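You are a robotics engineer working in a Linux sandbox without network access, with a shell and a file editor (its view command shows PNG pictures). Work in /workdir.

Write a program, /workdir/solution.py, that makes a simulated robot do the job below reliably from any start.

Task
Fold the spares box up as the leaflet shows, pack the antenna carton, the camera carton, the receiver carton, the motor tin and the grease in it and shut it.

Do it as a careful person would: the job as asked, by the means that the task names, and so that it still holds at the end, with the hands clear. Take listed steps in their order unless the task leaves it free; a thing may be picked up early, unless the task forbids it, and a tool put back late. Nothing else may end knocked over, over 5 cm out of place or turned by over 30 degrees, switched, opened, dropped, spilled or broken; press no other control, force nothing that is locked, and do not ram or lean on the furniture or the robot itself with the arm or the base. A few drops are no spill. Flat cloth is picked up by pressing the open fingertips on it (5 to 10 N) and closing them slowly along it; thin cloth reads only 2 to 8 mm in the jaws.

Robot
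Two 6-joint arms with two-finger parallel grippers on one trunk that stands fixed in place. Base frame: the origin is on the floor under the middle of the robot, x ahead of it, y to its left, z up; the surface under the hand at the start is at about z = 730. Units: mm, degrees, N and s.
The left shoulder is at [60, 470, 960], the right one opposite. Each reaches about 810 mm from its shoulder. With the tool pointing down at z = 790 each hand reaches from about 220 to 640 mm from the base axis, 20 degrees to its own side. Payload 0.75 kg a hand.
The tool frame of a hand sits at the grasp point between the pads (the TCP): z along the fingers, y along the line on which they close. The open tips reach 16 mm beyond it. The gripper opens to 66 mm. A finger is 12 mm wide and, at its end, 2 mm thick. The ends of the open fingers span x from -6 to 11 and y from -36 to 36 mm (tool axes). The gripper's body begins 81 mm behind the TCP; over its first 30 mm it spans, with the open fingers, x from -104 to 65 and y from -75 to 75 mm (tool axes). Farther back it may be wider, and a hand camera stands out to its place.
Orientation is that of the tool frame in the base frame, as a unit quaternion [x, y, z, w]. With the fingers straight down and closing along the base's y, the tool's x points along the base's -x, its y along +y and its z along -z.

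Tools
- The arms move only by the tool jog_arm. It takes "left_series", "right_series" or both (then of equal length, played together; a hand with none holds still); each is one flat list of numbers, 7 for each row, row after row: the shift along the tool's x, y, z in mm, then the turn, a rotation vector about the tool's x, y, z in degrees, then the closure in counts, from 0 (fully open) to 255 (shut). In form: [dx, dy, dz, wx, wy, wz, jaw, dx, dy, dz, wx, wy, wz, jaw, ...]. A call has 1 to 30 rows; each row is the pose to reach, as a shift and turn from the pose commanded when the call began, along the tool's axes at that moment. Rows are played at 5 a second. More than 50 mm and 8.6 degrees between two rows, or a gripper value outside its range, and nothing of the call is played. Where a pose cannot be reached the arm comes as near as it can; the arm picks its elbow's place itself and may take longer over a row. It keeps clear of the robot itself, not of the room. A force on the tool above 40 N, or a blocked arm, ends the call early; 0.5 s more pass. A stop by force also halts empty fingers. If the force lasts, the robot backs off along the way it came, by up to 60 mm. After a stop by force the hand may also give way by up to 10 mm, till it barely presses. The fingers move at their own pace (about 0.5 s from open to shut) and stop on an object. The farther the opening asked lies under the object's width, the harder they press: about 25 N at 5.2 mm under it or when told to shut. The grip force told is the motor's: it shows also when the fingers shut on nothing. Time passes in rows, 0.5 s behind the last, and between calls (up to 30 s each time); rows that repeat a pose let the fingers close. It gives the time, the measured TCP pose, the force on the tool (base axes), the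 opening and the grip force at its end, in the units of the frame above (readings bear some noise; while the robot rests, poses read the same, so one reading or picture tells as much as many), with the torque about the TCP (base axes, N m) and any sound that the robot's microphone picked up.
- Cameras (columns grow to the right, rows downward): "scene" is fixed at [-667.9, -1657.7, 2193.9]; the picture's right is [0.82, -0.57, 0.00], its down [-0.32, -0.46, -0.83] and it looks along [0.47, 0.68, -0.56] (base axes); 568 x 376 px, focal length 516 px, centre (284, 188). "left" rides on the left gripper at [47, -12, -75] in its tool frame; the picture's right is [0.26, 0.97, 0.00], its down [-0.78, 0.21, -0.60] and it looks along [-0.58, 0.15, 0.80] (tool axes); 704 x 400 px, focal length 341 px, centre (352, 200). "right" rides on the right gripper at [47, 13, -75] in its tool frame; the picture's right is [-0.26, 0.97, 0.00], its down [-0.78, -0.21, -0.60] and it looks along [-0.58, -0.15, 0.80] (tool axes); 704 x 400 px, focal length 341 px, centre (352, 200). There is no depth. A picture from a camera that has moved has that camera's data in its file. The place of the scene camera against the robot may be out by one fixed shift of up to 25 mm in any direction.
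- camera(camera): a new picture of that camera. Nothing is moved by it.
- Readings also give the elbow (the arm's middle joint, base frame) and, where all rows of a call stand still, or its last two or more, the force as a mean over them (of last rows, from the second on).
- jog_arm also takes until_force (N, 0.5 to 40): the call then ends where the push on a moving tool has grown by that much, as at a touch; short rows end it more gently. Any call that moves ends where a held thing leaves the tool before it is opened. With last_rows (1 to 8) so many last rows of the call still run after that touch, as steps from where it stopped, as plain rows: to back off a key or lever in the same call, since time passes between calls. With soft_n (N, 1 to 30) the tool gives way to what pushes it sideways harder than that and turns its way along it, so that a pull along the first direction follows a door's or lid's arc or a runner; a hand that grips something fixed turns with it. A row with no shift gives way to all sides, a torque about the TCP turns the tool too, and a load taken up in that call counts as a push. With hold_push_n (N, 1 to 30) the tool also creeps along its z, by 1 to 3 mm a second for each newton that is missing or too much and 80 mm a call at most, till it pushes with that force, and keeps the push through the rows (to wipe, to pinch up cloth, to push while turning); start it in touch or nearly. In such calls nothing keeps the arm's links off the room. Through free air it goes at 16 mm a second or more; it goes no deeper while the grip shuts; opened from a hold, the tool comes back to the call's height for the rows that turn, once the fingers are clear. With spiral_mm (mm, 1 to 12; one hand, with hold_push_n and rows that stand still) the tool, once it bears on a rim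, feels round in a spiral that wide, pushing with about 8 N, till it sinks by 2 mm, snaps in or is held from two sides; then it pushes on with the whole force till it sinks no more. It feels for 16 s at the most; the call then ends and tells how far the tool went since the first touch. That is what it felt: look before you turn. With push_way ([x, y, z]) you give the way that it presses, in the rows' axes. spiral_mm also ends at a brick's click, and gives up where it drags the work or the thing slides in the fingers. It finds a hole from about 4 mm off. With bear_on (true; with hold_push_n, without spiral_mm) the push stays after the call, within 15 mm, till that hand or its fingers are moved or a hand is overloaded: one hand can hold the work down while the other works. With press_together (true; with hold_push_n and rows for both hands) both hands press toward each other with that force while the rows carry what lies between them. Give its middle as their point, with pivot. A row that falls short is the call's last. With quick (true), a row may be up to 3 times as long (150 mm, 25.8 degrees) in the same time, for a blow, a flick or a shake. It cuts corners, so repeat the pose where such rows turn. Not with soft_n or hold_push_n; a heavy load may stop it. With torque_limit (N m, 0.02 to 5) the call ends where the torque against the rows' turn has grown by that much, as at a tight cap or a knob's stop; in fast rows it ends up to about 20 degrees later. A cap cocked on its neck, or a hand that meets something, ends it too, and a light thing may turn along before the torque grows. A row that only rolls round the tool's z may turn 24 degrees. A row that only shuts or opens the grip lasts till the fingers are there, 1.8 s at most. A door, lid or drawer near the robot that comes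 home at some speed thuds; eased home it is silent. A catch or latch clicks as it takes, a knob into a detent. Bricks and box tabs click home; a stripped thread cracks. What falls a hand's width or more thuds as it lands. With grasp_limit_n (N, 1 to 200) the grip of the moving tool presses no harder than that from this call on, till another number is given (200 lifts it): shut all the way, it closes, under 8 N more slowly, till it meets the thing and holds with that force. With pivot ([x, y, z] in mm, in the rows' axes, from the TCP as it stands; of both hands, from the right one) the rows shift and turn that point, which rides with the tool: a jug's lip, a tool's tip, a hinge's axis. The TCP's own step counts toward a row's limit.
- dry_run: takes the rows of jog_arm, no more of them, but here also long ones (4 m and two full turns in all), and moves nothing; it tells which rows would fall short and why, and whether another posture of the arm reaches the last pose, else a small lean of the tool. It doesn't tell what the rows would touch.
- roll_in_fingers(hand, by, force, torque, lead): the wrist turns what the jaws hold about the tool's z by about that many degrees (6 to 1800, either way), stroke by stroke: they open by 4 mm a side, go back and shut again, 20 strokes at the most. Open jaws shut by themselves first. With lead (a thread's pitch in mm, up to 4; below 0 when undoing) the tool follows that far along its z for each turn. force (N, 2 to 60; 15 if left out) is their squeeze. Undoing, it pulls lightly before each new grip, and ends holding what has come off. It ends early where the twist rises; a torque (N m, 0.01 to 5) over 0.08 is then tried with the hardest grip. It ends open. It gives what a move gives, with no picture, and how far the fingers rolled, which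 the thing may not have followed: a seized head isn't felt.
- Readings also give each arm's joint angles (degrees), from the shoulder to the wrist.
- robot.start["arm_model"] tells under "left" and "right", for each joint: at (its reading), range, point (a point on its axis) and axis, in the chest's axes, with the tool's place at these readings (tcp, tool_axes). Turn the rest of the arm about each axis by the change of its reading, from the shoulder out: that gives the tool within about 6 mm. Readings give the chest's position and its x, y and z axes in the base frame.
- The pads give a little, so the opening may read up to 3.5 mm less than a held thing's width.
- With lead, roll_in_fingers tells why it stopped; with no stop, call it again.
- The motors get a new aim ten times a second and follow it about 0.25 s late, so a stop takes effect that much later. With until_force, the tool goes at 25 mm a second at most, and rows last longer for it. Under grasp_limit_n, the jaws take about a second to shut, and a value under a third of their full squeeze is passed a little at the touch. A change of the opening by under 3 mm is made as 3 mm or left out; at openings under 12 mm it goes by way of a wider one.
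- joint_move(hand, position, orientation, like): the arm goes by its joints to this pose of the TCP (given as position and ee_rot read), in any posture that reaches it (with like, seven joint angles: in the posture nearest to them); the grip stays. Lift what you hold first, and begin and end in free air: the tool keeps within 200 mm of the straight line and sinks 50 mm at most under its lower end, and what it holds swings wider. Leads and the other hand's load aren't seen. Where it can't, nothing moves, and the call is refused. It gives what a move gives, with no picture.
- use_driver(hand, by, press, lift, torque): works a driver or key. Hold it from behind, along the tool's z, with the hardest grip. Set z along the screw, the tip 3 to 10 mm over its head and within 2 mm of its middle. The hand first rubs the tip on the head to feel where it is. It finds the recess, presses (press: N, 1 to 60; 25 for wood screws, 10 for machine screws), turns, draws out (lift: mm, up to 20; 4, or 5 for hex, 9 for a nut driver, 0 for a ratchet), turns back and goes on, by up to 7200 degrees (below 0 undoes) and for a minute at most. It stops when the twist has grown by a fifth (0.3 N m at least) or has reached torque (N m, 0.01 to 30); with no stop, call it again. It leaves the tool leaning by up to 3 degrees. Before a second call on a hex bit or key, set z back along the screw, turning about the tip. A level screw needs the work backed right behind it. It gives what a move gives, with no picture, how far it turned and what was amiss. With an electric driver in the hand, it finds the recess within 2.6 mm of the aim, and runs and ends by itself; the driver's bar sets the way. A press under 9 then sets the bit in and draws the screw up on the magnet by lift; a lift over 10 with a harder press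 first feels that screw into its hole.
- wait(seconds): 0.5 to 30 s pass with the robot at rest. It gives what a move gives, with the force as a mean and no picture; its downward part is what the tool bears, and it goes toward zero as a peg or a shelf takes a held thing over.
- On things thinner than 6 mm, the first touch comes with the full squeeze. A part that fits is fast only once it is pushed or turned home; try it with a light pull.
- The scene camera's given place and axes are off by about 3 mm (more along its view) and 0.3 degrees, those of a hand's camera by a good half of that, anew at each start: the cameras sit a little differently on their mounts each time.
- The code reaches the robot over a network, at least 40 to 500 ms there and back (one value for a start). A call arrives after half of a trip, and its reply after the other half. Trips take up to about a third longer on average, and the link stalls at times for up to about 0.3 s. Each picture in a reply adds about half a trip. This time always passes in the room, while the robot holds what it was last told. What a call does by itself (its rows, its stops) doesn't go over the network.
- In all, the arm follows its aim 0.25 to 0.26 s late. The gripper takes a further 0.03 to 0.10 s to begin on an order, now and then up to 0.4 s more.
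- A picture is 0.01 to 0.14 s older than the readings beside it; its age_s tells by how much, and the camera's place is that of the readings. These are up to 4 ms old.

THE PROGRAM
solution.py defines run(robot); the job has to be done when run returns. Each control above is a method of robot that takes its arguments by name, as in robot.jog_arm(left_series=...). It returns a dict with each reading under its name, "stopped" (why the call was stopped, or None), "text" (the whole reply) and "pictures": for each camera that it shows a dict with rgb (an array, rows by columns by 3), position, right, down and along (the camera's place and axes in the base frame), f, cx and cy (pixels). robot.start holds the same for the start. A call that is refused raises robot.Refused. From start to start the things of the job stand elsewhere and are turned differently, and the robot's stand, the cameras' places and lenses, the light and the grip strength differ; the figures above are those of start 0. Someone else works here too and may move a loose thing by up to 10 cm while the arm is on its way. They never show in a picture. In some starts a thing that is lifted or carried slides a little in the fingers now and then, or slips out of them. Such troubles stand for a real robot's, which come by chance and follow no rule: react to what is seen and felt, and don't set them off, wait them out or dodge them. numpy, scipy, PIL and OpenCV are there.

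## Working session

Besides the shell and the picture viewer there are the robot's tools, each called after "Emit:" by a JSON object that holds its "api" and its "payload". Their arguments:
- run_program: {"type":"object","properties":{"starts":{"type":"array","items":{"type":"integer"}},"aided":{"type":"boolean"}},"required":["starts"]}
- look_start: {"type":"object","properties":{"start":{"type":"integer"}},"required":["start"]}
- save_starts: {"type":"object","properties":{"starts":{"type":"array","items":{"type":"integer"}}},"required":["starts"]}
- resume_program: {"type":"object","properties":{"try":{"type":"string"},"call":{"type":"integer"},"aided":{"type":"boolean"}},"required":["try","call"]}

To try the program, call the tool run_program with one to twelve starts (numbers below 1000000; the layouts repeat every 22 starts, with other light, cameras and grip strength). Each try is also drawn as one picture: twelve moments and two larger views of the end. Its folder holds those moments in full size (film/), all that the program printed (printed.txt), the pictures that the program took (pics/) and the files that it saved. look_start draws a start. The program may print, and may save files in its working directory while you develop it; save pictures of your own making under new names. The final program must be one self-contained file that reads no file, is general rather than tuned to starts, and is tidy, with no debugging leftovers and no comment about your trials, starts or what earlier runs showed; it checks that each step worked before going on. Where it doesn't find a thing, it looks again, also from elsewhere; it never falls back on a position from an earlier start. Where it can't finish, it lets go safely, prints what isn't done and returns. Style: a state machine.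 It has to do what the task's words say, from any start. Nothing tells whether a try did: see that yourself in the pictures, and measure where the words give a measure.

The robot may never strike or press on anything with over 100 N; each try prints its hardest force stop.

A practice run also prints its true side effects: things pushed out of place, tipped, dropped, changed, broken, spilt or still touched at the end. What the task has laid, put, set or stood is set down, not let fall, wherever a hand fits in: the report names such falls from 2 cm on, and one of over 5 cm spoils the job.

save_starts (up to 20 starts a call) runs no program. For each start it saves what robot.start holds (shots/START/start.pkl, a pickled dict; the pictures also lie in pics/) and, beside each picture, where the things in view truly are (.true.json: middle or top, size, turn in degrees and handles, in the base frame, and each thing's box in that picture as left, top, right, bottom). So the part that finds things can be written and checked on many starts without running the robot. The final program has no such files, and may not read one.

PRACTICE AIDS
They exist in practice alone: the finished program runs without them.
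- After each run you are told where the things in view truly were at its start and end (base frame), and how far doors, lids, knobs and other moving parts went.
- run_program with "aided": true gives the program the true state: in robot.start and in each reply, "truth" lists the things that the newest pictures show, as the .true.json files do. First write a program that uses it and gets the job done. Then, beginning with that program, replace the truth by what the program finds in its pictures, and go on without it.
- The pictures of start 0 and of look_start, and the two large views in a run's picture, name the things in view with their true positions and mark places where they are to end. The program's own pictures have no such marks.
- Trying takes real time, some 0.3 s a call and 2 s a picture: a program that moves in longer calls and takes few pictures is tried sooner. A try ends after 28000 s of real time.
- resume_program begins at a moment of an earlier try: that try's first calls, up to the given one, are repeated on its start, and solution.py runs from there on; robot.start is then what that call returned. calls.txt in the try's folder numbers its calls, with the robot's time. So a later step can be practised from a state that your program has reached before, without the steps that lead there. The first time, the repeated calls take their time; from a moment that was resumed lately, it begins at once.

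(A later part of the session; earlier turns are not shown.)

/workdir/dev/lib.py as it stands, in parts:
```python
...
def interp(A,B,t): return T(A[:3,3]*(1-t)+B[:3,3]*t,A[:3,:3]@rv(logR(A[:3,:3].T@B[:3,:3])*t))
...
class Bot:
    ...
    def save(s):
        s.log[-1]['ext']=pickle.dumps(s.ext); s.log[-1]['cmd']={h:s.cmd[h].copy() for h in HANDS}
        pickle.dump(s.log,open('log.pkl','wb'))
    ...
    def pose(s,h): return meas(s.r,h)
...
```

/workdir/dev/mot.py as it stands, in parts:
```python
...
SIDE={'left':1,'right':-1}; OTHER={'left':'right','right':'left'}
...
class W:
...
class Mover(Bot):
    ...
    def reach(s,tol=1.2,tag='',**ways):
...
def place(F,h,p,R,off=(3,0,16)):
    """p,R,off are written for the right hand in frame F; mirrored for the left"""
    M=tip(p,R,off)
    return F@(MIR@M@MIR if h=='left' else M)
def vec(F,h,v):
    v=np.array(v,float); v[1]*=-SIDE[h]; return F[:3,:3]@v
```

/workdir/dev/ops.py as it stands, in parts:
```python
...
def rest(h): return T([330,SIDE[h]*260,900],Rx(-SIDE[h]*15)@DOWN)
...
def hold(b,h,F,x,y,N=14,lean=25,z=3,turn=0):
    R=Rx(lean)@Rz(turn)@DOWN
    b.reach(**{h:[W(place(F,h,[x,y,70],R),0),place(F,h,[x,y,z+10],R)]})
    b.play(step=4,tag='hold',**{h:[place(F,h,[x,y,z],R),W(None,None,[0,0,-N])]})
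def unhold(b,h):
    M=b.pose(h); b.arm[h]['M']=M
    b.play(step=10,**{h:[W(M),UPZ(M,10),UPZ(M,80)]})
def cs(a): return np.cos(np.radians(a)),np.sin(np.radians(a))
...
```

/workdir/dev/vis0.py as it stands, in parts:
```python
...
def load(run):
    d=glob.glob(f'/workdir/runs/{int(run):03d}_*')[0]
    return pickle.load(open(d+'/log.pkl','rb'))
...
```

```bash
cd /workdir; cat dev/kin.py dev/lib.py dev/mot.py dev/ops.py
```

```text
import numpy as np
from scipy.spatial.transform import Rotation as Rot
def T(p=(0,0,0),R=None):
    M=np.eye(4); M[:3,3]=p
    if R is not None: M[:3,:3]=R
    return M
def inv(M):
    return T(-M[:3,:3].T@M[:3,3],M[:3,:3].T)
def rv(v): return Rot.from_rotvec(np.asarray(v,float),degrees=True).as_matrix()
def Rx(a): return rv([a,0,0])
def Ry(a): return rv([0,a,0])
def Rz(a): return rv([0,0,a])
def logR(R): return Rot.from_matrix(R).as_rotvec(degrees=True)
def ap(M,P): return np.asarray(P,float)@M[:3,:3].T+M[:3,3]
def unit(v): v=np.asarray(v,float); return v/np.linalg.norm(v)
SH={'left':np.array([60,470,960.]),'right':np.array([60,-470,960.])}
UP=np.array([59.55,0,300.]); FA=300.; WR=199.7
def fk(h,q,frames=False):
    # q: 6 readings (waist, shoulder, elbow, roll, pitch, wrist roll)
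    s=-1 if h=='left' else 1
    M1=T(SH[h],Rz(-q[0] if h=='left' else q[0]))
    M2=M1@T(R=Ry(q[1]))
    M3=M2@T(UP,Ry(q[2]-90))
    M4=M3@T([FA,0,0],Rx(s*q[3]))
    M5=M4@T(R=Ry(q[4]))
    M6=M5@T([WR,0,0],Rx(s*q[5]))
    M=M6@T(R=np.array([[0,0,1],[0,1,0],[-1,0,0.]]))
    return (M,[M1,M2,M3,M4,M5,M6]) if frames else M
if __name__=='__main__':
    np.set_printoptions(precision=3,suppress=True)
    print(fk('left',[31.1,2.15,93.49,0.03,85.23,30.88]))
    print(fk('right',[-32.93,3.4,101.75,-0.03,76.48,-32.84]))
    print(fk('left',[39.6, 27.6, 86.6, 15.2, 86.4, 36.4]), Rot.from_quat([-0.005, 0.976, 0.009, -0.218]).as_matrix())
    print(fk('left',[34.6, 41.9, 46.6, -8.8, 79.6, 35.6]), Rot.from_quat([-0.003, 0.992, 0.003, 0.13]).as_matrix())
LIM=np.array([[-175,175],[-104,70],[2,178],[-175,175],[-105,126],[-175,175.]])
TOOL=np.array([[0,0,1],[0,1,0],[-1,0,0.]])
L1=np.linalg.norm(UP); A1=np.degrees(np.arctan2(UP[0],UP[2]))
def ik(h,M,like=None):
    """returns q (6) or None"""
    s=-1 if h=='left' else 1
    w=M[:3,3]-WR*M[:3,2]-SH[h]
    yaw=np.degrees(np.arctan2(w[1],w[0])); r=np.hypot(w[0],w[1]); d=np.hypot(r,w[2])
    if d>L1+FA-0.01 or d<20: return None
    al=np.degrees(np.arccos((L1**2+d*d-FA*FA)/(2*L1*d)))
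    be=np.degrees(np.arccos((L1**2+FA*FA-d*d)/(2*L1*FA)))
    q1=90-np.degrees(np.arctan2(w[2],r))-al-A1
    q2=180-be+A1
    Rw=(Rz(yaw)@Ry(q1+q2-90)).T@M[:3,:3]@TOOL.T
    a,b,c=Rot.from_matrix(Rw).as_euler('XYX',degrees=True)
    wrap=lambda x:(x+180)%360-180
    sols=[np.array([s*yaw,q1,q2,s*a,b,s*c]),np.array([s*yaw,q1,q2,s*wrap(a+180),-b,s*wrap(c+180)])]
    if like is None: return sols[0]
    return min(sols,key=lambda q:np.abs(q-like).sum())
def margin(q):
    return -99 if q is None else float(np.min(np.minimum(q-LIM[:,0],LIM[:,1]-q)))
def jac(h,q):
    """6x6, per radian of each reading: linear in mm, angular in rad"""
    M,F=fk(h,q,True); s=-1 if h=='left' else 1
    ax=[s*F[0][:3,2],F[1][:3,1],F[2][:3,1],s*F[3][:3,0],F[4][:3,1],s*F[5][:3,0]]
    return np.array([np.r_[np.cross(a,M[:3,3]-f[:3,3]),a] for a,f in zip(ax,F)]).T
import numpy as np, pickle, os, cv2
from kin import *
HANDS=('left','right')
DOWN=np.array([[-1,0,0],[0,1,0],[0,0,-1.]])
def meas(r,h): return T(r[h+'_position'],Rot.from_quat(r[h+'_ee_rot']).as_matrix())
def interp(A,B,t): return T(A[:3,3]*(1-t)+B[:3,3]*t,A[:3,:3]@rv(logR(A[:3,:3].T@B[:3,:3])*t))
def fmt(v,n=1): return '['+' '.join(f'{x:.{n}f}' for x in np.ravel(v))+']'
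SHORT={'left side':'LS','right side':'RS','left front ear':'LFE','right front ear':'RFE','left back ear':'LBE','right back ear':'RBE','front wall':'FW','wall top':'WT','inner wall':'IW','back wall':'BW','lid':'LID','lid flap':'FLAP','left lid wing':'LW','right lid wing':'RW'}
class Bot:
    def __init__(s,robot,resume=None):
        s.robot=robot; s.r=robot.start; s.n=0; s.log=[]; s.things={}; s.verbose=True; s.ext={}
        s.cmd={h:meas(s.r,h) for h in HANDS}; s.jaw={h:0 for h in HANDS}
        if resume:
            d,n=resume
            L=pickle.load(open(f'/workdir/runs/{d}/log.pkl','rb'))
            s.log=[e for e in L if e['n']<=n]; e=s.log[-1]
            s.cmd={h:e['cmd'][h].copy() for h in HANDS}; s.jaw=dict(e['jaw']); s.n=n; s.things=dict(e['things']); s.ext=pickle.loads(e['ext']); s.r=e['last']
        else:
            s._note('start',s.r,{})
    def _note(s,kind,r,kw):
        for t in r.get('truth',[]) or []: s.things[t['name']]=t
        if 'left_position' in r: s.r={k:v for k,v in r.items() if k!='pictures'}
        e=dict(n=s.n,kind=kind,r={k:v for k,v in r.items() if k!='pictures'},cmd={h:s.cmd[h].copy() for h in HANDS},jaw=dict(s.jaw),things=dict(s.things),last=s.r,ext=pickle.dumps(s.ext),pics={})
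        for c,p in (r.get('pictures') or {}).items():
            e['pics'][c]={k:v for k,v in p.items() if k!='rgb'}
            fn=os.path.abspath(f'im_{s.n:03d}_{c}.png'); cv2.imwrite(fn,p['rgb'][...,::-1]); e['pics'][c]['file']=fn
        s.log.append(e)
    def save(s):
        s.log[-1]['ext']=pickle.dumps(s.ext); s.log[-1]['cmd']={h:s.cmd[h].copy() for h in HANDS}
        pickle.dump(s.log,open('log.pkl','wb'))
    def call(s,kind,**kw):
        r=getattr(s.robot,kind)(**kw); s.n+=1
        return r
    def pose(s,h): return meas(s.r,h)
    def q(s,h): return np.array(s.r[h+'_joint angles'])[[0,1,3,4,5,6]]
    def say(s,hands,r,tag=''):
        if not s.verbose: return
        out=f'#{s.n} t={r.get("t")} {tag}'
        for h in hands:
            M=s.pose(h)
            out+=f' | {h[0].upper()} p={fmt(M[:3,3])} e={fmt(M[:3,3]-s.cmd[h][:3,3])} er={fmt(logR(M[:3,:3]@s.cmd[h][:3,:3].T))} F={fmt(r[h+"_wrist_force"])} gap={r[h+"_finger_gap"]}/{r[h+"_grasp_force"]}'
        known=('stopped','text','t','truth','pictures','chest position','chest axes')
        for k,v in r.items():
            if k in known or k.startswith('left_') or k.startswith('right_') or 'joints allow' in k: continue
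            out+=f' !!{k}: {v}'
        if r.get('stopped'): out+=f' STOPPED {r["stopped"]}'
        out+=s.angles(r.get('truth'))
        print(out)
    def rows(s,paths,tag='',**kw):
        """paths: hand -> list of (pose, jaw), one a row"""
        n=max(len(p) for p in paths.values())
        paths={h:list(p)+[p[-1]]*(n-len(p)) for h,p in paths.items()}
        for k in range(0,n,30):
            args={}
            for h,p in paths.items():
                I=inv(s.cmd[h]); flat=[]
                for M,j in p[k:k+30]:
                    D=I@M; flat+=[*D[:3,3],*logR(D[:3,:3]),j]
                args[h+'_series']=[round(float(x),3) for x in flat]
            r=s.call('jog_arm',**args,**kw)
            for h,p in paths.items(): s.cmd[h],s.jaw[h]=p[k:k+30][-1]
            bad=r.get('stopped') or any('out of reach' in x for x in r)
            s.r={k2:v for k2,v in r.items() if k2!='pictures'}
            s.say(paths,r,tag)
            if bad:
                for h in paths: s.cmd[h]=s.pose(h)
            s._note('jog',r,kw)
            if bad: return r
        return r
    def move(s,left=None,right=None,step=25,turn=6,hold=0,tag='',**kw):
        """each: pose, or list of poses / (pose,jaw); waypoints of both hands are paired"""
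        W={}
        for h,w in (('left',left),('right',right)):
            if w is None: continue
            if not isinstance(w,list): w=[w]
            j=s.jaw[h]; cur=s.cmd[h]; W[h]=[]
            for x in w:
                if isinstance(x,tuple):
                    j=x[1]; x=x[0]
                cur=cur if x is None else x
                W[h].append((cur,j))
        m=max(len(w) for w in W.values())
        for h in W: W[h]+=[W[h][-1]]*(m-len(W[h]))
        paths={h:[] for h in W}; cur={h:(s.cmd[h],s.jaw[h]) for h in W}
        for i in range(m):
            n=1
            for h in W:
                D=inv(cur[h][0])@W[h][i][0]
                n=max(n,int(np.ceil(np.linalg.norm(D[:3,3])/step-1e-6)),int(np.ceil(np.linalg.norm(logR(D[:3,:3]))/turn-1e-6)))
            for h in W:
                paths[h]+=[(interp(cur[h][0],W[h][i][0],(k+1)/n),cur[h][1]+(W[h][i][1]-cur[h][1])*(k+1)/n) for k in range(n)]
                cur[h]=W[h][i]
        for h in W: paths[h]+=[paths[h][-1]]*hold
        return s.rows(paths,tag=tag,**kw)
    def jmove(s,h,M):
        q=ik(h,M,s.q(h))
        r=s.call('joint_move',hand=h,position=[float(x) for x in M[:3,3]],orientation=[float(x) for x in Rot.from_matrix(M[:3,:3]).as_quat()],like=[float(x) for x in np.insert(q,2,0)])
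        s.cmd[h]=M.copy(); s._note('jmove',r,{}); s.say([h],r,'jmove'); return r
    def wait(s,t):
        r=s.call('wait',seconds=t); s._note('wait',r,{}); return r
    def go(s,h,w,**kw): return s.move(**{h:w},**kw)
    def cam(s,c):
        r=s.call('camera',camera=c); s._note('cam',r,{})
        if s.verbose: print(f'#{s.n} cam {c}',s.angles(r.get('truth')))
        return r['pictures'][c]
    def angles(s,truth=None):
        out=''
        for t in truth or []:
            n=t['name'][11:]
            if n in SHORT and abs(t['now'])>0.4: out+=f' {SHORT[n]}={t["now"]:.0f}'
            if t['name']=='spares box': out+=f' box={t["centre"]} yaw={t["yaw"]} tilt={t["tilt"]}'
        return out
    def box(s):
        t=s.things['spares box']
        return T([t['centre'][0],t['centre'][1],730],Rz(t['yaw']+90))

def tip(p,R,off=(2.5,0,16)):
    """tool pose that puts the tool point off at p"""
    return T(np.asarray(p,float)-R@np.asarray(off,float),R)
CAM={'left':T([46.5,-13.4,-75.4],np.array([[.2562,-.7773,-.5746],[.9666,.2039,.1552],[-.0035,-.5952,.8036]])),
     'right':T([47.1,12.0,-75.9],np.array([[-.257,-.7748,-.5776],[.9664,-.2061,-.1535],[0,-.5976,.8018]]))}
for _M in CAM.values():
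    _U,_,_V=np.linalg.svd(_M[:3,:3]); _M[:3,:3]=_U@_V
def lookat(h,pos,target,down):
    z=unit(np.array(target,float)-pos); x=unit(np.cross(down,z)); y=np.cross(z,x)
    return T(pos,np.array([x,y,z]).T)@inv(CAM[h])
from lib import *
BIAS=np.array([0,.87,.43,0,0,0]); FRIC=np.array([.14,.68,.5,.2,.28,.25]); STIFF=np.array([1.2,3.5,3.8,0.8,2.3,0.5])
SIDE={'left':1,'right':-1}; OTHER={'left':'right','right':'left'}
MIR=np.diag([1,-1,1,1.])
def jawof(gap): return float(np.clip(255*(1-gap/66),0,255))
class W:
    def __init__(s,M,gap=None,F=(0,0,0)): s.M=M; s.gap=gap; s.F=np.array(F,float)
class Mover(Bot):
    def __init__(s,robot,resume=None):
        super().__init__(robot,resume); s.verbose=False
        if 'arm' not in s.ext:
            s.ext['arm']={h:dict(M=s.pose(h),F=np.zeros(3),gap=66.,sg=np.zeros(6),res=np.zeros(6)) for h in HANDS}
        s.arm=s.ext['arm']
    def qm(s,h):
        q=ik(h,s.pose(h),s.q(h)); return s.q(h) if q is None else q
    def home(s,h,M):
        s.jmove(h,M); s.arm[h].update(M=s.pose(h),F=np.zeros(3))
    def play(s,step=25,turn=6,hold=0,tag='',free=False,opts={},**ways):
        ways={h:[x if isinstance(x,W) else W(x) for x in (w if isinstance(w,list) else [w])] for h,w in ways.items()}
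        m=max(len(w) for w in ways.values()); dense={}; cur={}
        for h,w in ways.items():
            a=s.arm[h]; cur[h]=W(s.pose(h) if free else a['M'],a['gap'],a['F']); dense[h]=[]; prev=cur[h]; out=[]
            for x in w+[w[-1]]*(m-len(w)):
                prev=W(prev.M if x.M is None else x.M,prev.gap if x.gap is None else x.gap,x.F); out.append(prev)
            ways[h]=out
        for i in range(m):
            n=1
            for h in ways:
                D=inv(cur[h].M)@ways[h][i].M
                n=max(n,int(np.ceil(max(np.linalg.norm(D[:3,3])/step,np.linalg.norm(logR(D[:3,:3]))/turn,np.linalg.norm(ways[h][i].F-cur[h].F)/6)-1e-6)))
            for h in ways:
                A,B=cur[h],ways[h][i]
                dense[h]+=[W(interp(A.M,B.M,k/n),A.gap+(B.gap-A.gap)*k/n,A.F+(B.F-A.F)*k/n) for k in range(1,n+1)]
                cur[h]=B
        paths={}; q0={}; qd={}
        for h in ways:
            a=s.arm[h]; q0[h]=s.qm(h); qp=q0[h] if free else ik(h,a['M'],q0[h]); paths[h]=[]
            if qp is None: qp=q0[h]
            for x in dense[h]:
                q=ik(h,x.M,qp)
                if margin(q)<0.5: raise RuntimeError(f'{h} unreachable {fmt(x.M[:3,3])} {q}')
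                a['sg']=np.clip(a['sg']+(q-qp)/0.06,-1,1); qp=q
                qc=q-BIAS-a['res']+FRIC*a['sg']+(jac(h,q)[:3].T@x.F/1000)/STIFF
                paths[h].append((fk(h,qc),jawof(max(x.gap,0))))
            paths[h]+=[paths[h][-1]]*hold; qd[h]=qp
            a.update(M=cur[h].M,gap=cur[h].gap,F=cur[h].F)
        r=s.rows(paths,tag=tag,**opts)
        bad=r.get('stopped') or any('out of reach' in x for x in r)
        for h in ways:
            a=s.arm[h]
            if bad: a.update(M=s.pose(h),F=np.zeros(3))
            elif free:
                q=s.qm(h); ok=(np.abs(a['sg'])>0.99)&(np.abs(qd[h]-q0[h])>0.1)
                a['res']=np.clip(a['res']+np.where(ok,0.8*(q-qd[h]),0),-0.8,0.8)
        s.report(ways,r,tag); s.log[-1]['ext']=pickle.dumps(s.ext)
        return r
    def report(s,hs,r,tag):
        out=f'#{s.n} {tag}'
        for h in hs:
            out+=f' |{h[0].upper()} e={fmt(s.pose(h)[:3,3]-s.arm[h]["M"][:3,3])} F={fmt(r[h+"_wrist_force"],0)} g={r[h+"_finger_gap"]:.0f}'
        known=('stopped','text','t','truth','pictures','chest position','chest axes','stops so far')
        for k,v in r.items():
            if k in known or k.startswith('left_') or k.startswith('right_') or 'joints allow' in k: continue
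            out+=f' !!{k}: {v}'
        if r.get('stopped'): out+=f' STOPPED {r["stopped"]}'
        if tag or '!!' in out or 'STOPPED' in out: print(out+s.changes(r))
    def changes(s,r):
        out=''; seen=s.ext.setdefault('seen',{})
        for t in r.get('truth') or []:
            n=t['name'][11:]
            if n in SHORT:
                if abs(t['now']-seen.get(n,0))>1: out+=f' {SHORT[n]}={t["now"]:.0f}'; seen[n]=t['now']
            elif t['name']=='spares box':
                v=(t['centre'],t['yaw'],t['tilt'])
                if v!=seen.get('box'): out+=f' box={fmt(t["centre"],0)}@{t["yaw"]+90:.0f}'+(f' tilt={t["tilt"]}' if t['tilt'] else ''); seen['box']=v
        return out
    def look(s,*cs):
        for c in cs:
            p=s.cam(c); print(f'#{s.n} cam {c}'+s.changes(s.log[-1]['r']))
        return p
    def reach(s,tol=1.2,tag='',**ways):
        kw={k:ways.pop(k) for k in list(ways) if k not in HANDS}
        r=s.play(free=True,**kw,**ways)
        for k in range(2):
            off={h:s.arm[h]['M'] for h in ways if np.linalg.norm(s.pose(h)[:3,3]-s.arm[h]['M'][:3,3])>tol}
            if not off: break
            r=s.play(free=True,**off)
        if tag: s.report(ways,r,tag)
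        return r
def place(F,h,p,R,off=(3,0,16)):
    """p,R,off are written for the right hand in frame F; mirrored for the left"""
    M=tip(p,R,off)
    return F@(MIR@M@MIR if h=='left' else M)
def vec(F,h,v):
    v=np.array(v,float); v[1]*=-SIDE[h]; return F[:3,:3]@v
from mot import *
UPZ=lambda M,d: T([0,0,d])@M
def rest(h): return T([330,SIDE[h]*260,900],Rx(-SIDE[h]*15)@DOWN)
def move_item(b,h,name,xy,yaw2=None):
    t=b.things[name]; c=np.array(t['centre']); yaw=t['yaw'] if t['size'][0]!=t['size'][1] else 0
    yaw=(yaw+90)%180-90; yaw2=yaw if yaw2 is None else yaw2
    A=tip([c[0],c[1],734],Rz(yaw)@DOWN); B=tip([xy[0],xy[1],735],Rz(yaw2)@DOWN)
    b.reach(**{h:W(UPZ(A,60),66)}); b.play(step=12,**{h:A}); b.play(**{h:W(A,t['size'][1]-6)},hold=2,tag='grip')
    b.play(**{h:[UPZ(A,35),UPZ(B,35),B]}); b.play(**{h:[W(B,66),W(B,66),UPZ(B,80)]},tag='put')
def hold(b,h,F,x,y,N=14,lean=25,z=3,turn=0):
    R=Rx(lean)@Rz(turn)@DOWN
    b.reach(**{h:[W(place(F,h,[x,y,70],R),0),place(F,h,[x,y,z+10],R)]})
    b.play(step=4,tag='hold',**{h:[place(F,h,[x,y,z],R),W(None,None,[0,0,-N])]})
def unhold(b,h):
    M=b.pose(h); b.arm[h]['M']=M
    b.play(step=10,**{h:[W(M),UPZ(M,10),UPZ(M,80)]})
def cs(a): return np.cos(np.radians(a)),np.sin(np.radians(a))
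def lift(b,h,F,x,d,Rad,top=55,lean=10,push=10,dbg=False):
    """hinge at y=-d of frame F, flap of radius Rad lying towards -y"""
    R=Rx(lean)@DOWN; off=(3,-33,16); P=lambda y,z: place(F,h,[x,y,z],R,off); I=inv(F)
    at=lambda: ap(I@b.pose(h),(3,33*SIDE[h],16))*[1,-SIDE[h],1]
    V=lambda y,z: vec(F,h,[0,y,z])
    y0=-d-Rad-8
    b.reach(**{h:[W(P(y0,50),66),P(y0,6)]})
    b.play(step=3,**{h:P(y0,-2.5)}); z0=at()[2]
    b.arm[h]['M']=P(y0,z0)
    b.play(step=3,**{h:[W(P(y0+3,z0),None,V(0,-1)),W(P(-d-Rad,z0),None,V(2,-2)),W(None,None,V(push,-2))]})
    e=at(); print('   table z',round(z0,1),'edge at',fmt(e-[x,-d-Rad,0]))
    d=-e[1]-Rad; b.arm[h]['M']=P(e[1],z0)
    def A(a):
        c,s_=cs(a); ft=a/50
        return W(P(-d-Rad*c,z0+Rad*s_),None,V(push*c+ft*s_,-push*s_+ft*c))
    angs=[0,2,5]+list(np.arange(10,top,6.))+[top]
    if dbg:
        for k in range(0,len(angs),3): b.play(step=5,tag=f'a{angs[k:k+3][-1]}',**{h:[A(a) for a in angs[k:k+3]]})
    else: b.play(step=5,tag=f'lift {top}',**{h:[A(a) for a in angs]})
    c,s_=cs(top); M=A(top).M
    b.play(step=8,tag='let go',**{h:[W(M),P(-d-(Rad+5)*c-3,(Rad+5)*s_),P(y0-4,Rad*s_)]})
def sweep(b,h,F,x,d,Rad,top,lean=20,a0=22,r2=None,endF=3,dbg=False):
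    R=Rx(lean)@DOWN; off=(3,-33,16); P=lambda y,z: place(F,h,[x,y,z],R,off)
    V=lambda y,z: vec(F,h,[0,y,z]); r2=r2 or Rad*0.68
    b.reach(**{h:[W(P(-d-Rad-10,20),66),P(-d-Rad-8,4)]})
    def A(a):
        r=np.interp(a,[5,30,70],[Rad-2,Rad-7,r2]); c,s_=cs(a); ft=np.interp(a,[0,90,180],[0.5,2,endF])
        return W(P(-d-r*c,r*s_+1.5+3*a/180),None,V(ft*s_,ft*c))
    angs=list(np.arange(5,top,8.))+[top]
    if dbg:
        for k in range(0,len(angs),3): b.play(step=5,tag=f'a{angs[k:k+3][-1]}',**{h:[A(a) for a in angs[k:k+3]]})
    else: b.play(step=5,tag=f'sweep {top}',hold=2,**{h:[A(a) for a in angs]})
    b.play(step=8,tag='back',**{h:[W(A(a).M) for a in np.arange(top-10,60,-12)]+[P(-d-22,35),P(-d-22,75)]})
```

```bash
cd /workdir; cat solution.py; cat dev/vis0.py dev/v.py dev/summ.py; ls runs/012_start6 runs/012_start6/film; ls shots/6 shots/6/pics; nproc; free -g
```

```text
import sys; sys.path.insert(0,'/workdir/dev')
from ops import *
def run(robot):
    b=Mover(robot,('010_start6',55))
    try:
        h='right'; d=86; Rad=45.5; x=0
        b.play(left=W(None,None,[0,0,-22]))
        RS=lambda: b.things["spares box right side"]["now"]
        for lean,push,down in [(8,14,2),(8,14,8),(20,14,2),(20,14,8),(20,20,8),(35,14,2),(35,14,8),(35,20,8),(45,14,5)]:
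            F=b.box(); I=inv(F)
            R=Rx(lean)@DOWN; off=(3,-33,16); P=lambda y,z: place(F,h,[x,y,z],R,off)
            at=lambda: ap(I@b.pose(h),off)
            y0=-d-Rad-9
            b.reach(right=[W(P(y0,25),66),P(y0,6)])
            b.play(step=3,right=P(y0,-2.5)); z0=at()[2]
            b.arm[h]['M']=P(y0,z0)
            b.play(step=3,right=[W(P(y0+3,z0)),W(P(-d-Rad,z0),None,[2,2,-down]),W(None,None,[0,push,-down])])
            s=f'lean {lean} push {push} down {down} z0 {z0:.1f} edge {fmt(at())} {RS()} F{fmt(b.r["right_wrist_force"],0)}'
            b.play(right=W(None,None,[0,push,0])); s+=f' | {fmt(at()[1:])} {RS()}'
            for z1 in (4,8,12):
                b.play(right=W(P(-d-Rad,z0+z1),None,[0,push,0]))
                s+=f' | {fmt(at()[1:])} {RS()} F{fmt(b.r["right_wrist_force"],0)}'
            b.arm[h]['M']=b.pose(h)
            b.play(right=[W(None),W(P(y0,8)),W(P(y0,25))],step=6)
            print(b.n,s,'rest',RS(),b.things['spares box']['centre'][:2])
    finally: b.save()
import pickle,glob,cv2,numpy as np
from kin import *
def load(run):
    d=glob.glob(f'/workdir/runs/{int(run):03d}_*')[0]
    return pickle.load(open(d+'/log.pkl','rb'))
def pic(L,n,c=None):
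    e=[e for e in L if e['n']==n][0]
    c=c or list(e['pics'])[0]
    p=dict(e['pics'][c]); p['rgb']=cv2.imread(p['file'])[...,::-1].copy(); p['name']=c
    return p,e
def campose(p):
    R=np.array([p['right'],p['down'],p['along']]).T
    U,_,V=np.linalg.svd(R)
    return T(p['position'],U@V)
def proj(p,C,P):
    q=ap(inv(C),P); return np.stack([p['cx']+p['f']*q[...,0]/q[...,2],p['cy']+p['f']*q[...,1]/q[...,2]],-1)
def boxof(e):
    t=e['things']['spares box']; return T([t['centre'][0],t['centre'][1],730],Rz(t['yaw']+90))
def rect(p,C,B,z=3,ur=(-180,280),vr=(-150,150),s=2):
    u=np.arange(ur[0],ur[1],1/s); v=np.arange(vr[1],vr[0],-1/s)
    U,V=np.meshgrid(u,v); P=ap(B,np.stack([U,V,0*U+z],-1))
    x=proj(p,C,P).astype(np.float32)-0.5
    return cv2.remap(p['rgb'],x[...,0],x[...,1],cv2.INTER_CUBIC)
import sys,glob,cv2,numpy as np
# usage: v.py run [n ...] ; montage of hand/scene pictures, hand ones turned upright
run=glob.glob(f'/workdir/runs/{int(sys.argv[1]):03d}_*')[0]
a=sys.argv[2:]; sc=1.0; cols=2
if a and a[0].startswith('s='): sc=float(a.pop(0)[2:])
if a and a[0].startswith('c='): cols=int(a.pop(0)[2:])
fs=sorted(glob.glob(run+'/im_*.png'))
if a: fs=[f for n in a for f in fs if int(f.split('im_')[-1][:3])==int(n)]
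else: fs=[f for f in fs if 'im_000' not in f]
ims=[]
for f in fs:
    im=cv2.imread(f)
    if 'scene' not in f: im=im[::-1,::-1]
    c=np.zeros((400,704,3),np.uint8); c[:im.shape[0],:im.shape[1]]=im
    c=cv2.resize(c,None,fx=sc,fy=sc,interpolation=cv2.INTER_AREA if sc<1 else cv2.INTER_CUBIC)
    cv2.putText(c,f.split('im_')[-1][:-4],(3,14),0,0.5,(0,255,255),1); ims.append(c)
cols=min(cols,len(ims))
while len(ims)%cols: ims.append(np.zeros_like(ims[0]))
cv2.imwrite('/workdir/dev/v.png',np.vstack([np.hstack(ims[i:i+cols]) for i in range(0,len(ims),cols)]))
import json,pickle,glob
for s in range(22):
    T={}
    for c in ['scene','left','right']:
        for t in json.load(open(f'shots/{s}/pics/000_{c}.true.json'))['things']: T[t['name']]=t
    st=pickle.load(open(f'shots/{s}/start.pkl','rb'))
    print(s,'L',st['left_position'],'R',st['right_position'],'scene',st['scene']['position'] if 'scene' in st else st['pictures']['scene']['position'], st['chest position'])
    for n in ['spares box','spares box inside','antenna carton','camera carton','receiver carton','motor tin','grease']:
        t=T.get(n)
        if t: print('    ',n,t.get('centre',t.get('top')),t['size'],t['yaw'])
        else: print('    ',n,None)
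    print('    ',[k[11:] for k in T if k.startswith('spares box ')])
runs/012_start6:
calls.txt
film
film.png
im_075_right.png
im_079_scene.png
im_082_scene.png
im_095_left.png
log.pkl
pics
printed.txt
solution.py

runs/012_start6/film:
00_97s.png
01_103s.png
02_109s.png
03_116s.png
04_122s.png
05_131s.png
06_134s.png
07_139s.png
08_147s.png
09_156s.png
10_165s.png
11_165s.png
shots/6:
pics
start.pkl

shots/6/pics:
000_left.json
000_left.png
000_left.true.json
000_right.json
000_right.png
000_right.true.json
000_scene.json
000_scene.png
000_scene.true.json
2
               total        used        free      shared  buff/cache   available
Mem:               3           0           3           0           0           3
Swap:              0           0           0
```

View /workdir/start0/pics/000_scene.png

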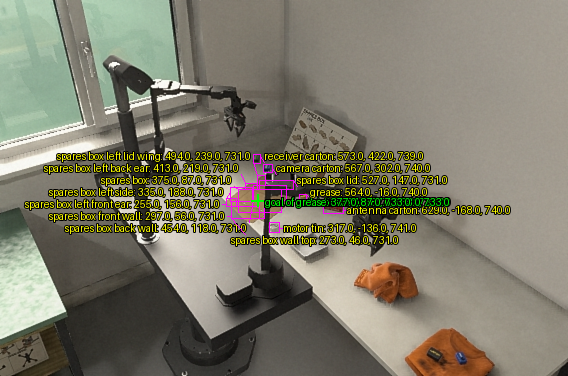

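```bash
cd /workdir; python3 dev/v.py 12 75 95; cat shots/6/pics/000_left.true.json | python3 -c "
import json,sys
d=json.load(sys.stdin)
for t in d['things']: print(t)
print([k for k in d if k!='things'])" | cut -c1-400; cat runs/012_start6/printed.txt | tail -30
```

```text
{'name': 'spares box', 'centre': [322.0, 60.0, 731.0], 'size': [173.0, 123.0, 3.0], 'yaw': -90.0, 'tilt': 0, 'foot_top_z': [730.0, 733.0], 'box': [166, 0, 257, 25]}
{'name': 'antenna carton', 'centre': [547.0, -234.0, 740.0], 'size': [92.0, 24.0, 20.0], 'yaw': 53.0, 'tilt': 0, 'foot_top_z': [730.0, 750.0]}
{'name': 'spares box inside', 'top': [324.0, 60.0, 733.0], 'size': [146.0, 86.0], 'yaw': -90.0}
{'name': 'camera carton', 'centre': [442.0, 286.0, 740.0], 'size': [46.0, 38.0, 21.0], 'yaw': 54.0, 'tilt': 0, 'foot_top_z': [730.0, 751.0], 'box': [353, 89, 408, 148]}
{'name': 'receiver carton', 'centre': [334.0, 242.0, 739.0], 'size': [56.0, 34.0, 18.0], 'yaw': 167.0, 'tilt': 0, 'foot_top_z': [730.0, 748.0], 'box': [339, 0, 391, 37]}
{'name': 'motor tin', 'centre': [316.0, -153.0, 741.0], 'size': [46.0, 46.0, 22.0], 'yaw': -92.0, 'tilt': 0, 'foot_top_z': [730.0, 752.0]}
{'name': 'grease', 'centre': [427.0, -118.0, 740.0], 'size': [36.0, 36.0, 20.0], 'yaw': 28.0, 'tilt': 0, 'foot_top_z': [730.0, 750.0]}
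{'name': 'spares box right side', 'centre': [321.0, -49.0, 731.0], 'moves': 'turns', 'axis': [-1.0, 0.01, 0.0], 'pivot': [321.0, -27.0, 731.0], 'now': 0.0, 'shut_open': [90.0, 0.0]}
{'name': 'spares box right back ear', 'centre': [405.0, -50.0, 731.0], 'handles': [[424.0, -46.0, 731.0]], 'moves': 'turns', 'axis': [-0.01, -1.0, 0.0], 'pivot': [379.0, -50.0, 731.0], 'now': 0.0, 'shut_open': [90.0, 0.0], 'box': [4, 0, 56, 29]}
{'name': 'spares box right front ear', 'centre': [235.0, -49.0, 731.0], 'handles': [[212.0, -44.0, 731.0]], 'moves': 'turns', 'axis': [0.01, 1.0, 0.0], 'pivot': [263.0, -49.0, 731.0], 'now': -0.0, 'shut_open': [90.0, 0.0]}
{'name': 'spares box left side', 'centre': [323.0, 169.0, 731.0], 'moves': 'turns', 'axis': [1.0, -0.01, 0.0], 'pivot': [323.0, 146.0, 731.0], 'now': 0.0, 'shut_open': [90.0, 0.0], 'box': [256, 0, 310, 36]}
{'name': 'spares box left back ear', 'centre': [406.0, 168.0, 731.0], 'handles': [[425.0, 159.0, 731.0]], 'moves': 'turns', 'axis': [-0.01, -1.0, 0.0], 'pivot': [381.0, 169.0, 731.0], 'now': 0.0, 'shut_open': [90.0, 0.0], 'box': [254, 22, 302, 85]}
{'name': 'spares box right lid wing', 'centre': [487.0, -40.0, 731.0], 'handles': [[498.0, -52.0, 731.0]], 'moves': 'turns', 'axis': [-1.0, 0.01, 0.0], 'pivot': [485.0, -23.0, 731.0], 'now': 0.0, 'shut_open': [90.0, 0.0], 'box': [31, 33, 80, 112]}
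{'name': 'spares box left front ear', 'centre': [236.0, 169.0, 731.0], 'handles': [[214.0, 160.0, 731.0]], 'moves': 'turns', 'axis': [0.01, 1.0, 0.0], 'pivot': [265.0, 170.0, 731.0], 'now': -0.0, 'shut_open': [90.0, 0.0]}
{'name': 'spares box back wall', 'centre': [406.0, 59.0, 731.0], 'moves': 'turns', 'axis': [-0.01, -1.0, 0.0], 'pivot': [384.0, 59.0, 731.0], 'now': -0.0, 'shut_open': [90.0, 0.0], 'box': [52, 0, 256, 74]}
{'name': 'spares box left lid wing', 'centre': [489.0, 157.0, 731.0], 'handles': [[499.0, 170.0, 731.0]], 'moves': 'turns', 'axis': [1.0, -0.01, 0.0], 'pivot': [486.0, 141.0, 731.0], 'now': 0.0, 'shut_open': [90.0, 0.0], 'box': [239, 78, 277, 162]}
['time_s']
   table z 0.1 edge at [-0.8 1.6 -0.1]
#59 a5 |R e=[-0.7 0.3 -3.5] F=[3 -6 -7] g=66 box=[334 3 731]@2 RS=1
#60 a22.0 |R e=[-0.8 -1.9 -6.4] F=[1 -8 -8] g=66 RS=14
#61 a40.0 |R e=[-15.2 12.6 -3.3] F=[-0 0 -6] g=66 RS=0
#62 a55 |R e=[-11.3 8.8 -3.0] F=[-4 -6 0] g=66
#63 let go |R e=[-0.1 -0.2 -1.5] F=[5 7 -3] g=66
#67 a21.0 |R e=[-0.4 0.3 0.2] F=[-1 0 -5] g=66
#68 a45.0 |R e=[-1.4 0.5 -1.4] F=[-0 -2 -4] g=66
#69 a69.0 |R e=[-2.0 3.0 1.9] F=[-5 -5 2] g=66
#70 a93.0 |R e=[-3.3 3.2 0.7] F=[-4 -6 2] g=66 box=[334 2 731]@2
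#71 a117.0 |R e=[-3.8 2.4 -0.6] F=[-4 -6 2] g=66
#72 a141.0 |R e=[-2.6 1.7 -1.8] F=[-4 -5 2] g=66
#73 a150 |R e=[-2.5 0.4 -3.1] F=[-4 -6 3] g=66
#74 back |R e=[-1.2 -0.9 -1.6] F=[0 -0 -5] g=66
#75 cam right
#79 cam scene box=[335 2 731]@2
#81 hold |R e=[0.7 0.0 -0.8] F=[-4 -7 26] g=0
#82 cam scene
   table z -0.2 edge at [0.2 -0.7 -0.2]
#88 lift 55 |L e=[0.0 9.9 -11.0] F=[-2 14 0] g=66 LS=37
#89 let go |L e=[0.7 -0.5 0.4] F=[5 -6 -4] g=66 LS=14
#93 sweep 135 |L e=[2.0 2.2 -0.4] F=[-5 11 6] g=66 box=[335 2 731]@1 LS=134
#94 back |L e=[-0.6 1.0 -1.1] F=[0 -1 -5] g=66 LS=70
#95 cam left
```

View /workdir/dev/v.png

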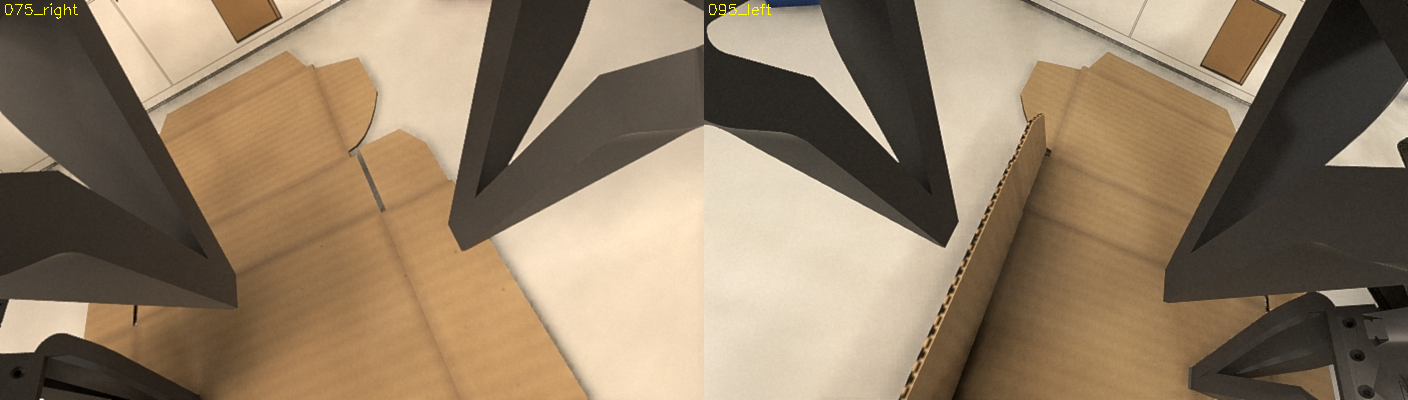

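```bash
cd /workdir; cat > dev/ops2.py <<'EOF'
from ops import *
def hinge(F,h,x,d):
    """frame on the hinge that lies d toward h's side of F"""
    return F@T([x,SIDE[h]*d,0])
PAD=(3,-33,16)
class Finger:
    """outer open finger of hand h, working in hinge frame G (flap toward -y)"""
    def __init__(s,b,h,G): s.b=b; s.h=h; s.G=G
    def w(s,y,z,lean,fy=0,fz=0,gap=66,x=0):
        return W(place(s.G,s.h,[x,y,z],Rx(lean)@DOWN,(3,-gap/2,16)),gap,vec(s.G,s.h,[0,fy,fz]))
    def at(s):
        g=s.b.r[s.h+'_finger_gap']
        return ap(inv(s.G)@s.b.pose(s.h),(3,g/2*SIDE[s.h],16))*[1,-SIDE[s.h],1]
    def play(s,ws,dbg=0,tag='',**kw):
        if dbg:
            for k in range(0,len(ws),dbg): s.b.play(tag=f'{tag} {k}',**{s.h:ws[k:k+dbg]},**kw); print('      at',fmt(s.at()))
        else: return s.b.play(tag=tag,**{s.h:ws},**kw)
def lift2(b,h,G,R,top=45,lean=0,push=13,dbg=0,need=4.5):
    f=Finger(b,h,G); y0=-R-9
    b.reach(**{h:[f.w(y0,50,lean),f.w(y0,6,lean)]})
    f.play([f.w(y0,-3,lean)],step=3); z0=f.at()[2]
    b.arm[h]['M']=f.w(y0,z0,lean).M
    f.play([f.w(y0+3,z0,lean,0,-2),f.w(-R,z0,lean,2,-3),f.w(-R,z0,lean,push,-3)],step=3)
    e=f.at(); print('   table z',round(z0,1),'edge at',fmt(e-[0,-R,0]))
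    y=e[1]+R; b.arm[h]['M']=f.w(e[1],z0,lean).M
    def A(a):
        c,s_=cs(a); ft=need*min(a/14,1); p=np.interp(a,[0,20,45],[push,push,push*0.6])
        return f.w(y-R*c,z0+R*s_,lean+a/4,p*c+ft*s_,-p*s_+ft*c)
    f.play([A(a) for a in [0,2,5]+list(np.arange(10,top,5.))+[top]],dbg,'lift',step=5)
    e=f.at(); r=np.hypot(e[1]-y,e[2]-z0); a=np.degrees(np.arctan2(e[2]-z0,y-e[1])); print(f'   r={r:.1f} a={a:.0f}')
    b.arm[h]['M']=b.pose(h); L=lean+top/4
    f.play([f.w(e[1],e[2],L),f.w(e[1]-8,e[2]+2,L),f.w(y0-6,e[2],L)],0,'let go',step=8)
    return y,z0
def sweep2(b,h,G,R,top,y=0,z0=0,lean=(30,22),dbg=0,need=3.5,gapend=66,r2=None):
    f=Finger(b,h,G); r2=r2 or R*0.7
    b.reach(**{h:[f.w(y-R-12,z0+20,lean[0]),f.w(y-R-8,z0+2,lean[0])]})
    def A(a):
        r=np.interp(a,[0,30,70],[R-2,R-9,r2]); c,s_=cs(a); ft=need*np.interp(a,[10,90,180],[0,0.8,1.3])
        return f.w(y-r*c-1.5*s_,z0+1.5+r*s_-1.5*c,np.interp(a,[30,90],lean),ft*s_,ft*c,np.interp(a,[100,150],[66,gapend]))
    f.play([A(a) for a in list(np.arange(2,top,8.))+[top]],dbg,f'sweep {top}',step=5,hold=0 if dbg else 2)
    back=[A(a) for a in np.arange(top-10,top*0.5,-12)]
    for w in back: w.F*=0
    f.play(back+[f.w(y-R*0.9,R*0.8,lean[1]),f.w(y-R*0.9,R+30,lean[1])],0,'back',step=8)
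EOF
cat > solution.py <<'EOF'
import sys; sys.path.insert(0,'/workdir/dev')
from ops2 import *
def run(robot):
    b=Mover(robot,('010_start6',55))
    try:
        h='right'; G=hinge(b.box(),h,0,86)
        y,z0=lift2(b,h,G,45.5,lean=0,push=13,dbg=2)
        sweep2(b,h,G,45.5,135,y,z0)
        b.play(right=rest('right'))
        unhold(b,'left'); b.play(left=rest('left'))
        hold(b,'right',b.box(),0,-40)
        h='left'; G=hinge(b.box(),h,0,86)
        y,z0=lift2(b,h,G,45.5,lean=0,push=13)
        sweep2(b,h,G,45.5,135,y,z0)
    finally: b.save()
EOF
```

```text
(no output)
```

Emit:
{"api": "resume_program", "payload": {"try": "010_start6", "call": 55, "aided": true}}

```text
start 6: the program ran to its end; ended at 168 s after 34 calls; force stops 0; side effects: spares box is still touched; picture: runs/014_start6/film.png
truly, at the start (base frame, mm): spares box middle [322.0, 60.0, 731.0], turned -90.0 degrees; antenna carton middle [547.0, -234.0, 740.0], turned 53.0 degrees; spares box inside top [324.0, 60.0, 733.0], turned -90.0 degrees; camera carton middle [442.0, 286.0, 740.0], turned 54.0 degrees; receiver carton middle [334.0, 242.0, 739.0], turned 167.0 degrees; motor tin middle [316.0, -153.0, 741.0], turned -92.0 degrees; grease middle [427.0, -118.0, 740.0], turned 28.0 degrees; spares box right side middle [321.0, -49.0, 731.0], turned to 0.0 degrees (shut 90.0, open 0.0); spares box right back ear middle [405.0, -50.0, 731.0], turned to 0.0 degrees (shut 90.0, open 0.0); spares box right front ear middle [235.0, -49.0, 731.0], turned to -0.0 degrees (shut 90.0, open 0.0); spares box left side middle [323.0, 169.0, 731.0], turned to 0.0 degrees (shut 90.0, open 0.0); spares box left back ear middle [406.0, 168.0, 731.0], turned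 to 0.0 degrees (shut 90.0, open 0.0); spares box right lid wing middle [487.0, -40.0, 731.0], turned to 0.0 degrees (shut 90.0, open 0.0); spares box left front ear middle [236.0, 169.0, 731.0], turned to -0.0 degrees (shut 90.0, open 0.0); spares box back wall middle [406.0, 59.0, 731.0], turned to -0.0 degrees (shut 90.0, open 0.0); spares box left lid wing middle [489.0, 157.0, 731.0], turned to 0.0 degrees (shut 90.0, open 0.0)
truly, at the end (base frame, mm): spares box middle [344.0, -1.0, 731.0], turned -90.0 degrees; antenna carton middle [547.0, -234.0, 740.0], turned 53.0 degrees; spares box inside top [345.0, -1.0, 733.0], turned -90.0 degrees; camera carton middle [487.0, 301.0, 740.0], turned 53.0 degrees; receiver carton middle [495.0, 382.0, 739.0], turned 166.0 degrees; motor tin middle [440.0, -332.0, 741.0], turned -92.0 degrees; grease middle [509.0, -333.0, 740.0], turned 27.0 degrees; spares box right side middle [344.0, -111.0, 732.0], turned to 0.1 degrees (shut 90.0, open 0.0); spares box back wall middle [428.0, -1.0, 731.0], turned to 0.1 degrees (shut 90.0, open 0.0); spares box right back ear middle [428.0, -110.0, 732.0], turned to 0.2 degrees (shut 90.0, open 0.0); spares box front wall middle [259.0, -2.0, 732.0], turned to 0.0 degrees (shut 90.0, open 0.0); spares box left side middle [343.0, 108.0, 732.0], turned to 0.1 degrees (shut 90.0, open 0.0); spares box right front ear middle [257.0, -111.0, 732.0], turned to 0.0 degrees (shut 90.0, open 0.0); spares box wall top middle [233.0, -2.0, 732.0], turned to -0.0 degrees (shut 90.0, open 0.0); spares box left front ear middle [256.0, 107.0, 732.0], turned to -0.0 degrees (shut 90.0, open 0.0); spares box left back ear middle [427.0, 108.0, 732.0], turned to 0.1 degrees (shut 90.0, open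 0.0)
truly, parts that move: spares box right side turns from 90 (shut) to 0 (open) degrees: 0 at the start, 0 to 0.3 on the way, 0.1 at the end; spares box right back ear turns from 90 (shut) to 0 (open) degrees: 0 at the start, 0 to 0.2 on the way, 0.2 at the end; spares box right front ear turns from 90 (shut) to 0 (open) degrees: -0 at the start, -0 to -0 on the way, 0 at the end; spares box left side turns from 90 (shut) to 0 (open) degrees: 0 at the start, 0 to 0.2 on the way, 0.1 at the end; spares box left back ear turns from 90 (shut) to 0 (open) degrees: 0 at the start, 0 to 0.1 on the way, 0.1 at the end; spares box right lid wing turns from 90 (shut) to 0 (open) degrees: 0 at the start, 0 to 0.1 on the way, 0.1 at the end; spares box left front ear turns from 90 (shut) to 0 (open) degrees: -0 at the start, -0 to -0 on the way, -0 at the end; spares box back wall turns from 90 (shut) to 0 (open) degrees: -0 at the start, -0 to 0.1 on the way, 0.1 at the end
   table z 2.0 edge at [-18.8 26.5 5.7]
#61 lift 0 |R e=[-14.3 14.9 7.7] F=[-2 -9 -4] g=66 box=[335 3 731]@2
      at [-12.4 -3.1 10.4]
#62 lift 2 |R e=[-16.0 17.5 -0.2] F=[6 5 -8] g=66
      at [-14.6 0.1 8.9]
#63 lift 4 |R e=[-17.1 23.5 5.3] F=[6 8 -4] g=66
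      at [-15.3 8.7 21.5]
#64 lift 6 |R e=[-18.6 21.7 3.6] F=[5 8 -4] g=66
      at [-16.6 10.1 27.4]
#65 lift 8 |R e=[-15.8 16.1 0.3] F=[5 8 -3] g=66
      at [-14.4 8.7 30.9]
#66 lift 10 |R e=[-14.3 13.9 -0.3] F=[5 8 -5] g=66
      at [-12.9 9.2 33.3]
   r=35.8 a=61
#67 let go |R e=[0.3 -0.9 -0.9] F=[5 6 -4] g=66
#70 sweep 135 |R e=[3.8 -8.5 -5.2] F=[-6 -18 6] g=64
#71 back |R e=[-1.2 -0.3 -1.4] F=[1 0 -5] g=66
#77 hold |R e=[2.6 0.5 -0.7] F=[-3 -5 23] g=0 box=[336 3 731]@2
   table z 2.0 edge at [-16.3 22.8 4.2]
#83 lift |L e=[-11.9 -13.8 0.7] F=[5 -7 -4] g=66 box=[337 2 731]@1
   r=37.2 a=60
#84 let go |L e=[-0.5 0.3 -1.5] F=[6 -6 -3] g=66
#88 sweep 135 |L e=[9.0 4.7 6.8] F=[-9 22 18] g=64 box=[343 -2 731]@0
#89 back |L e=[-0.1 1.2 -1.9] F=[-0 -0 -5] g=66 box=[344 -1 731]@0
```

```bash
cd /workdir; sed -i 's/lean=0,push=13,dbg=2/lean=8,push=14,dbg=2/; s/lean=0,push=13)/lean=12,push=14)/' solution.py
```

```text
(no output)
```

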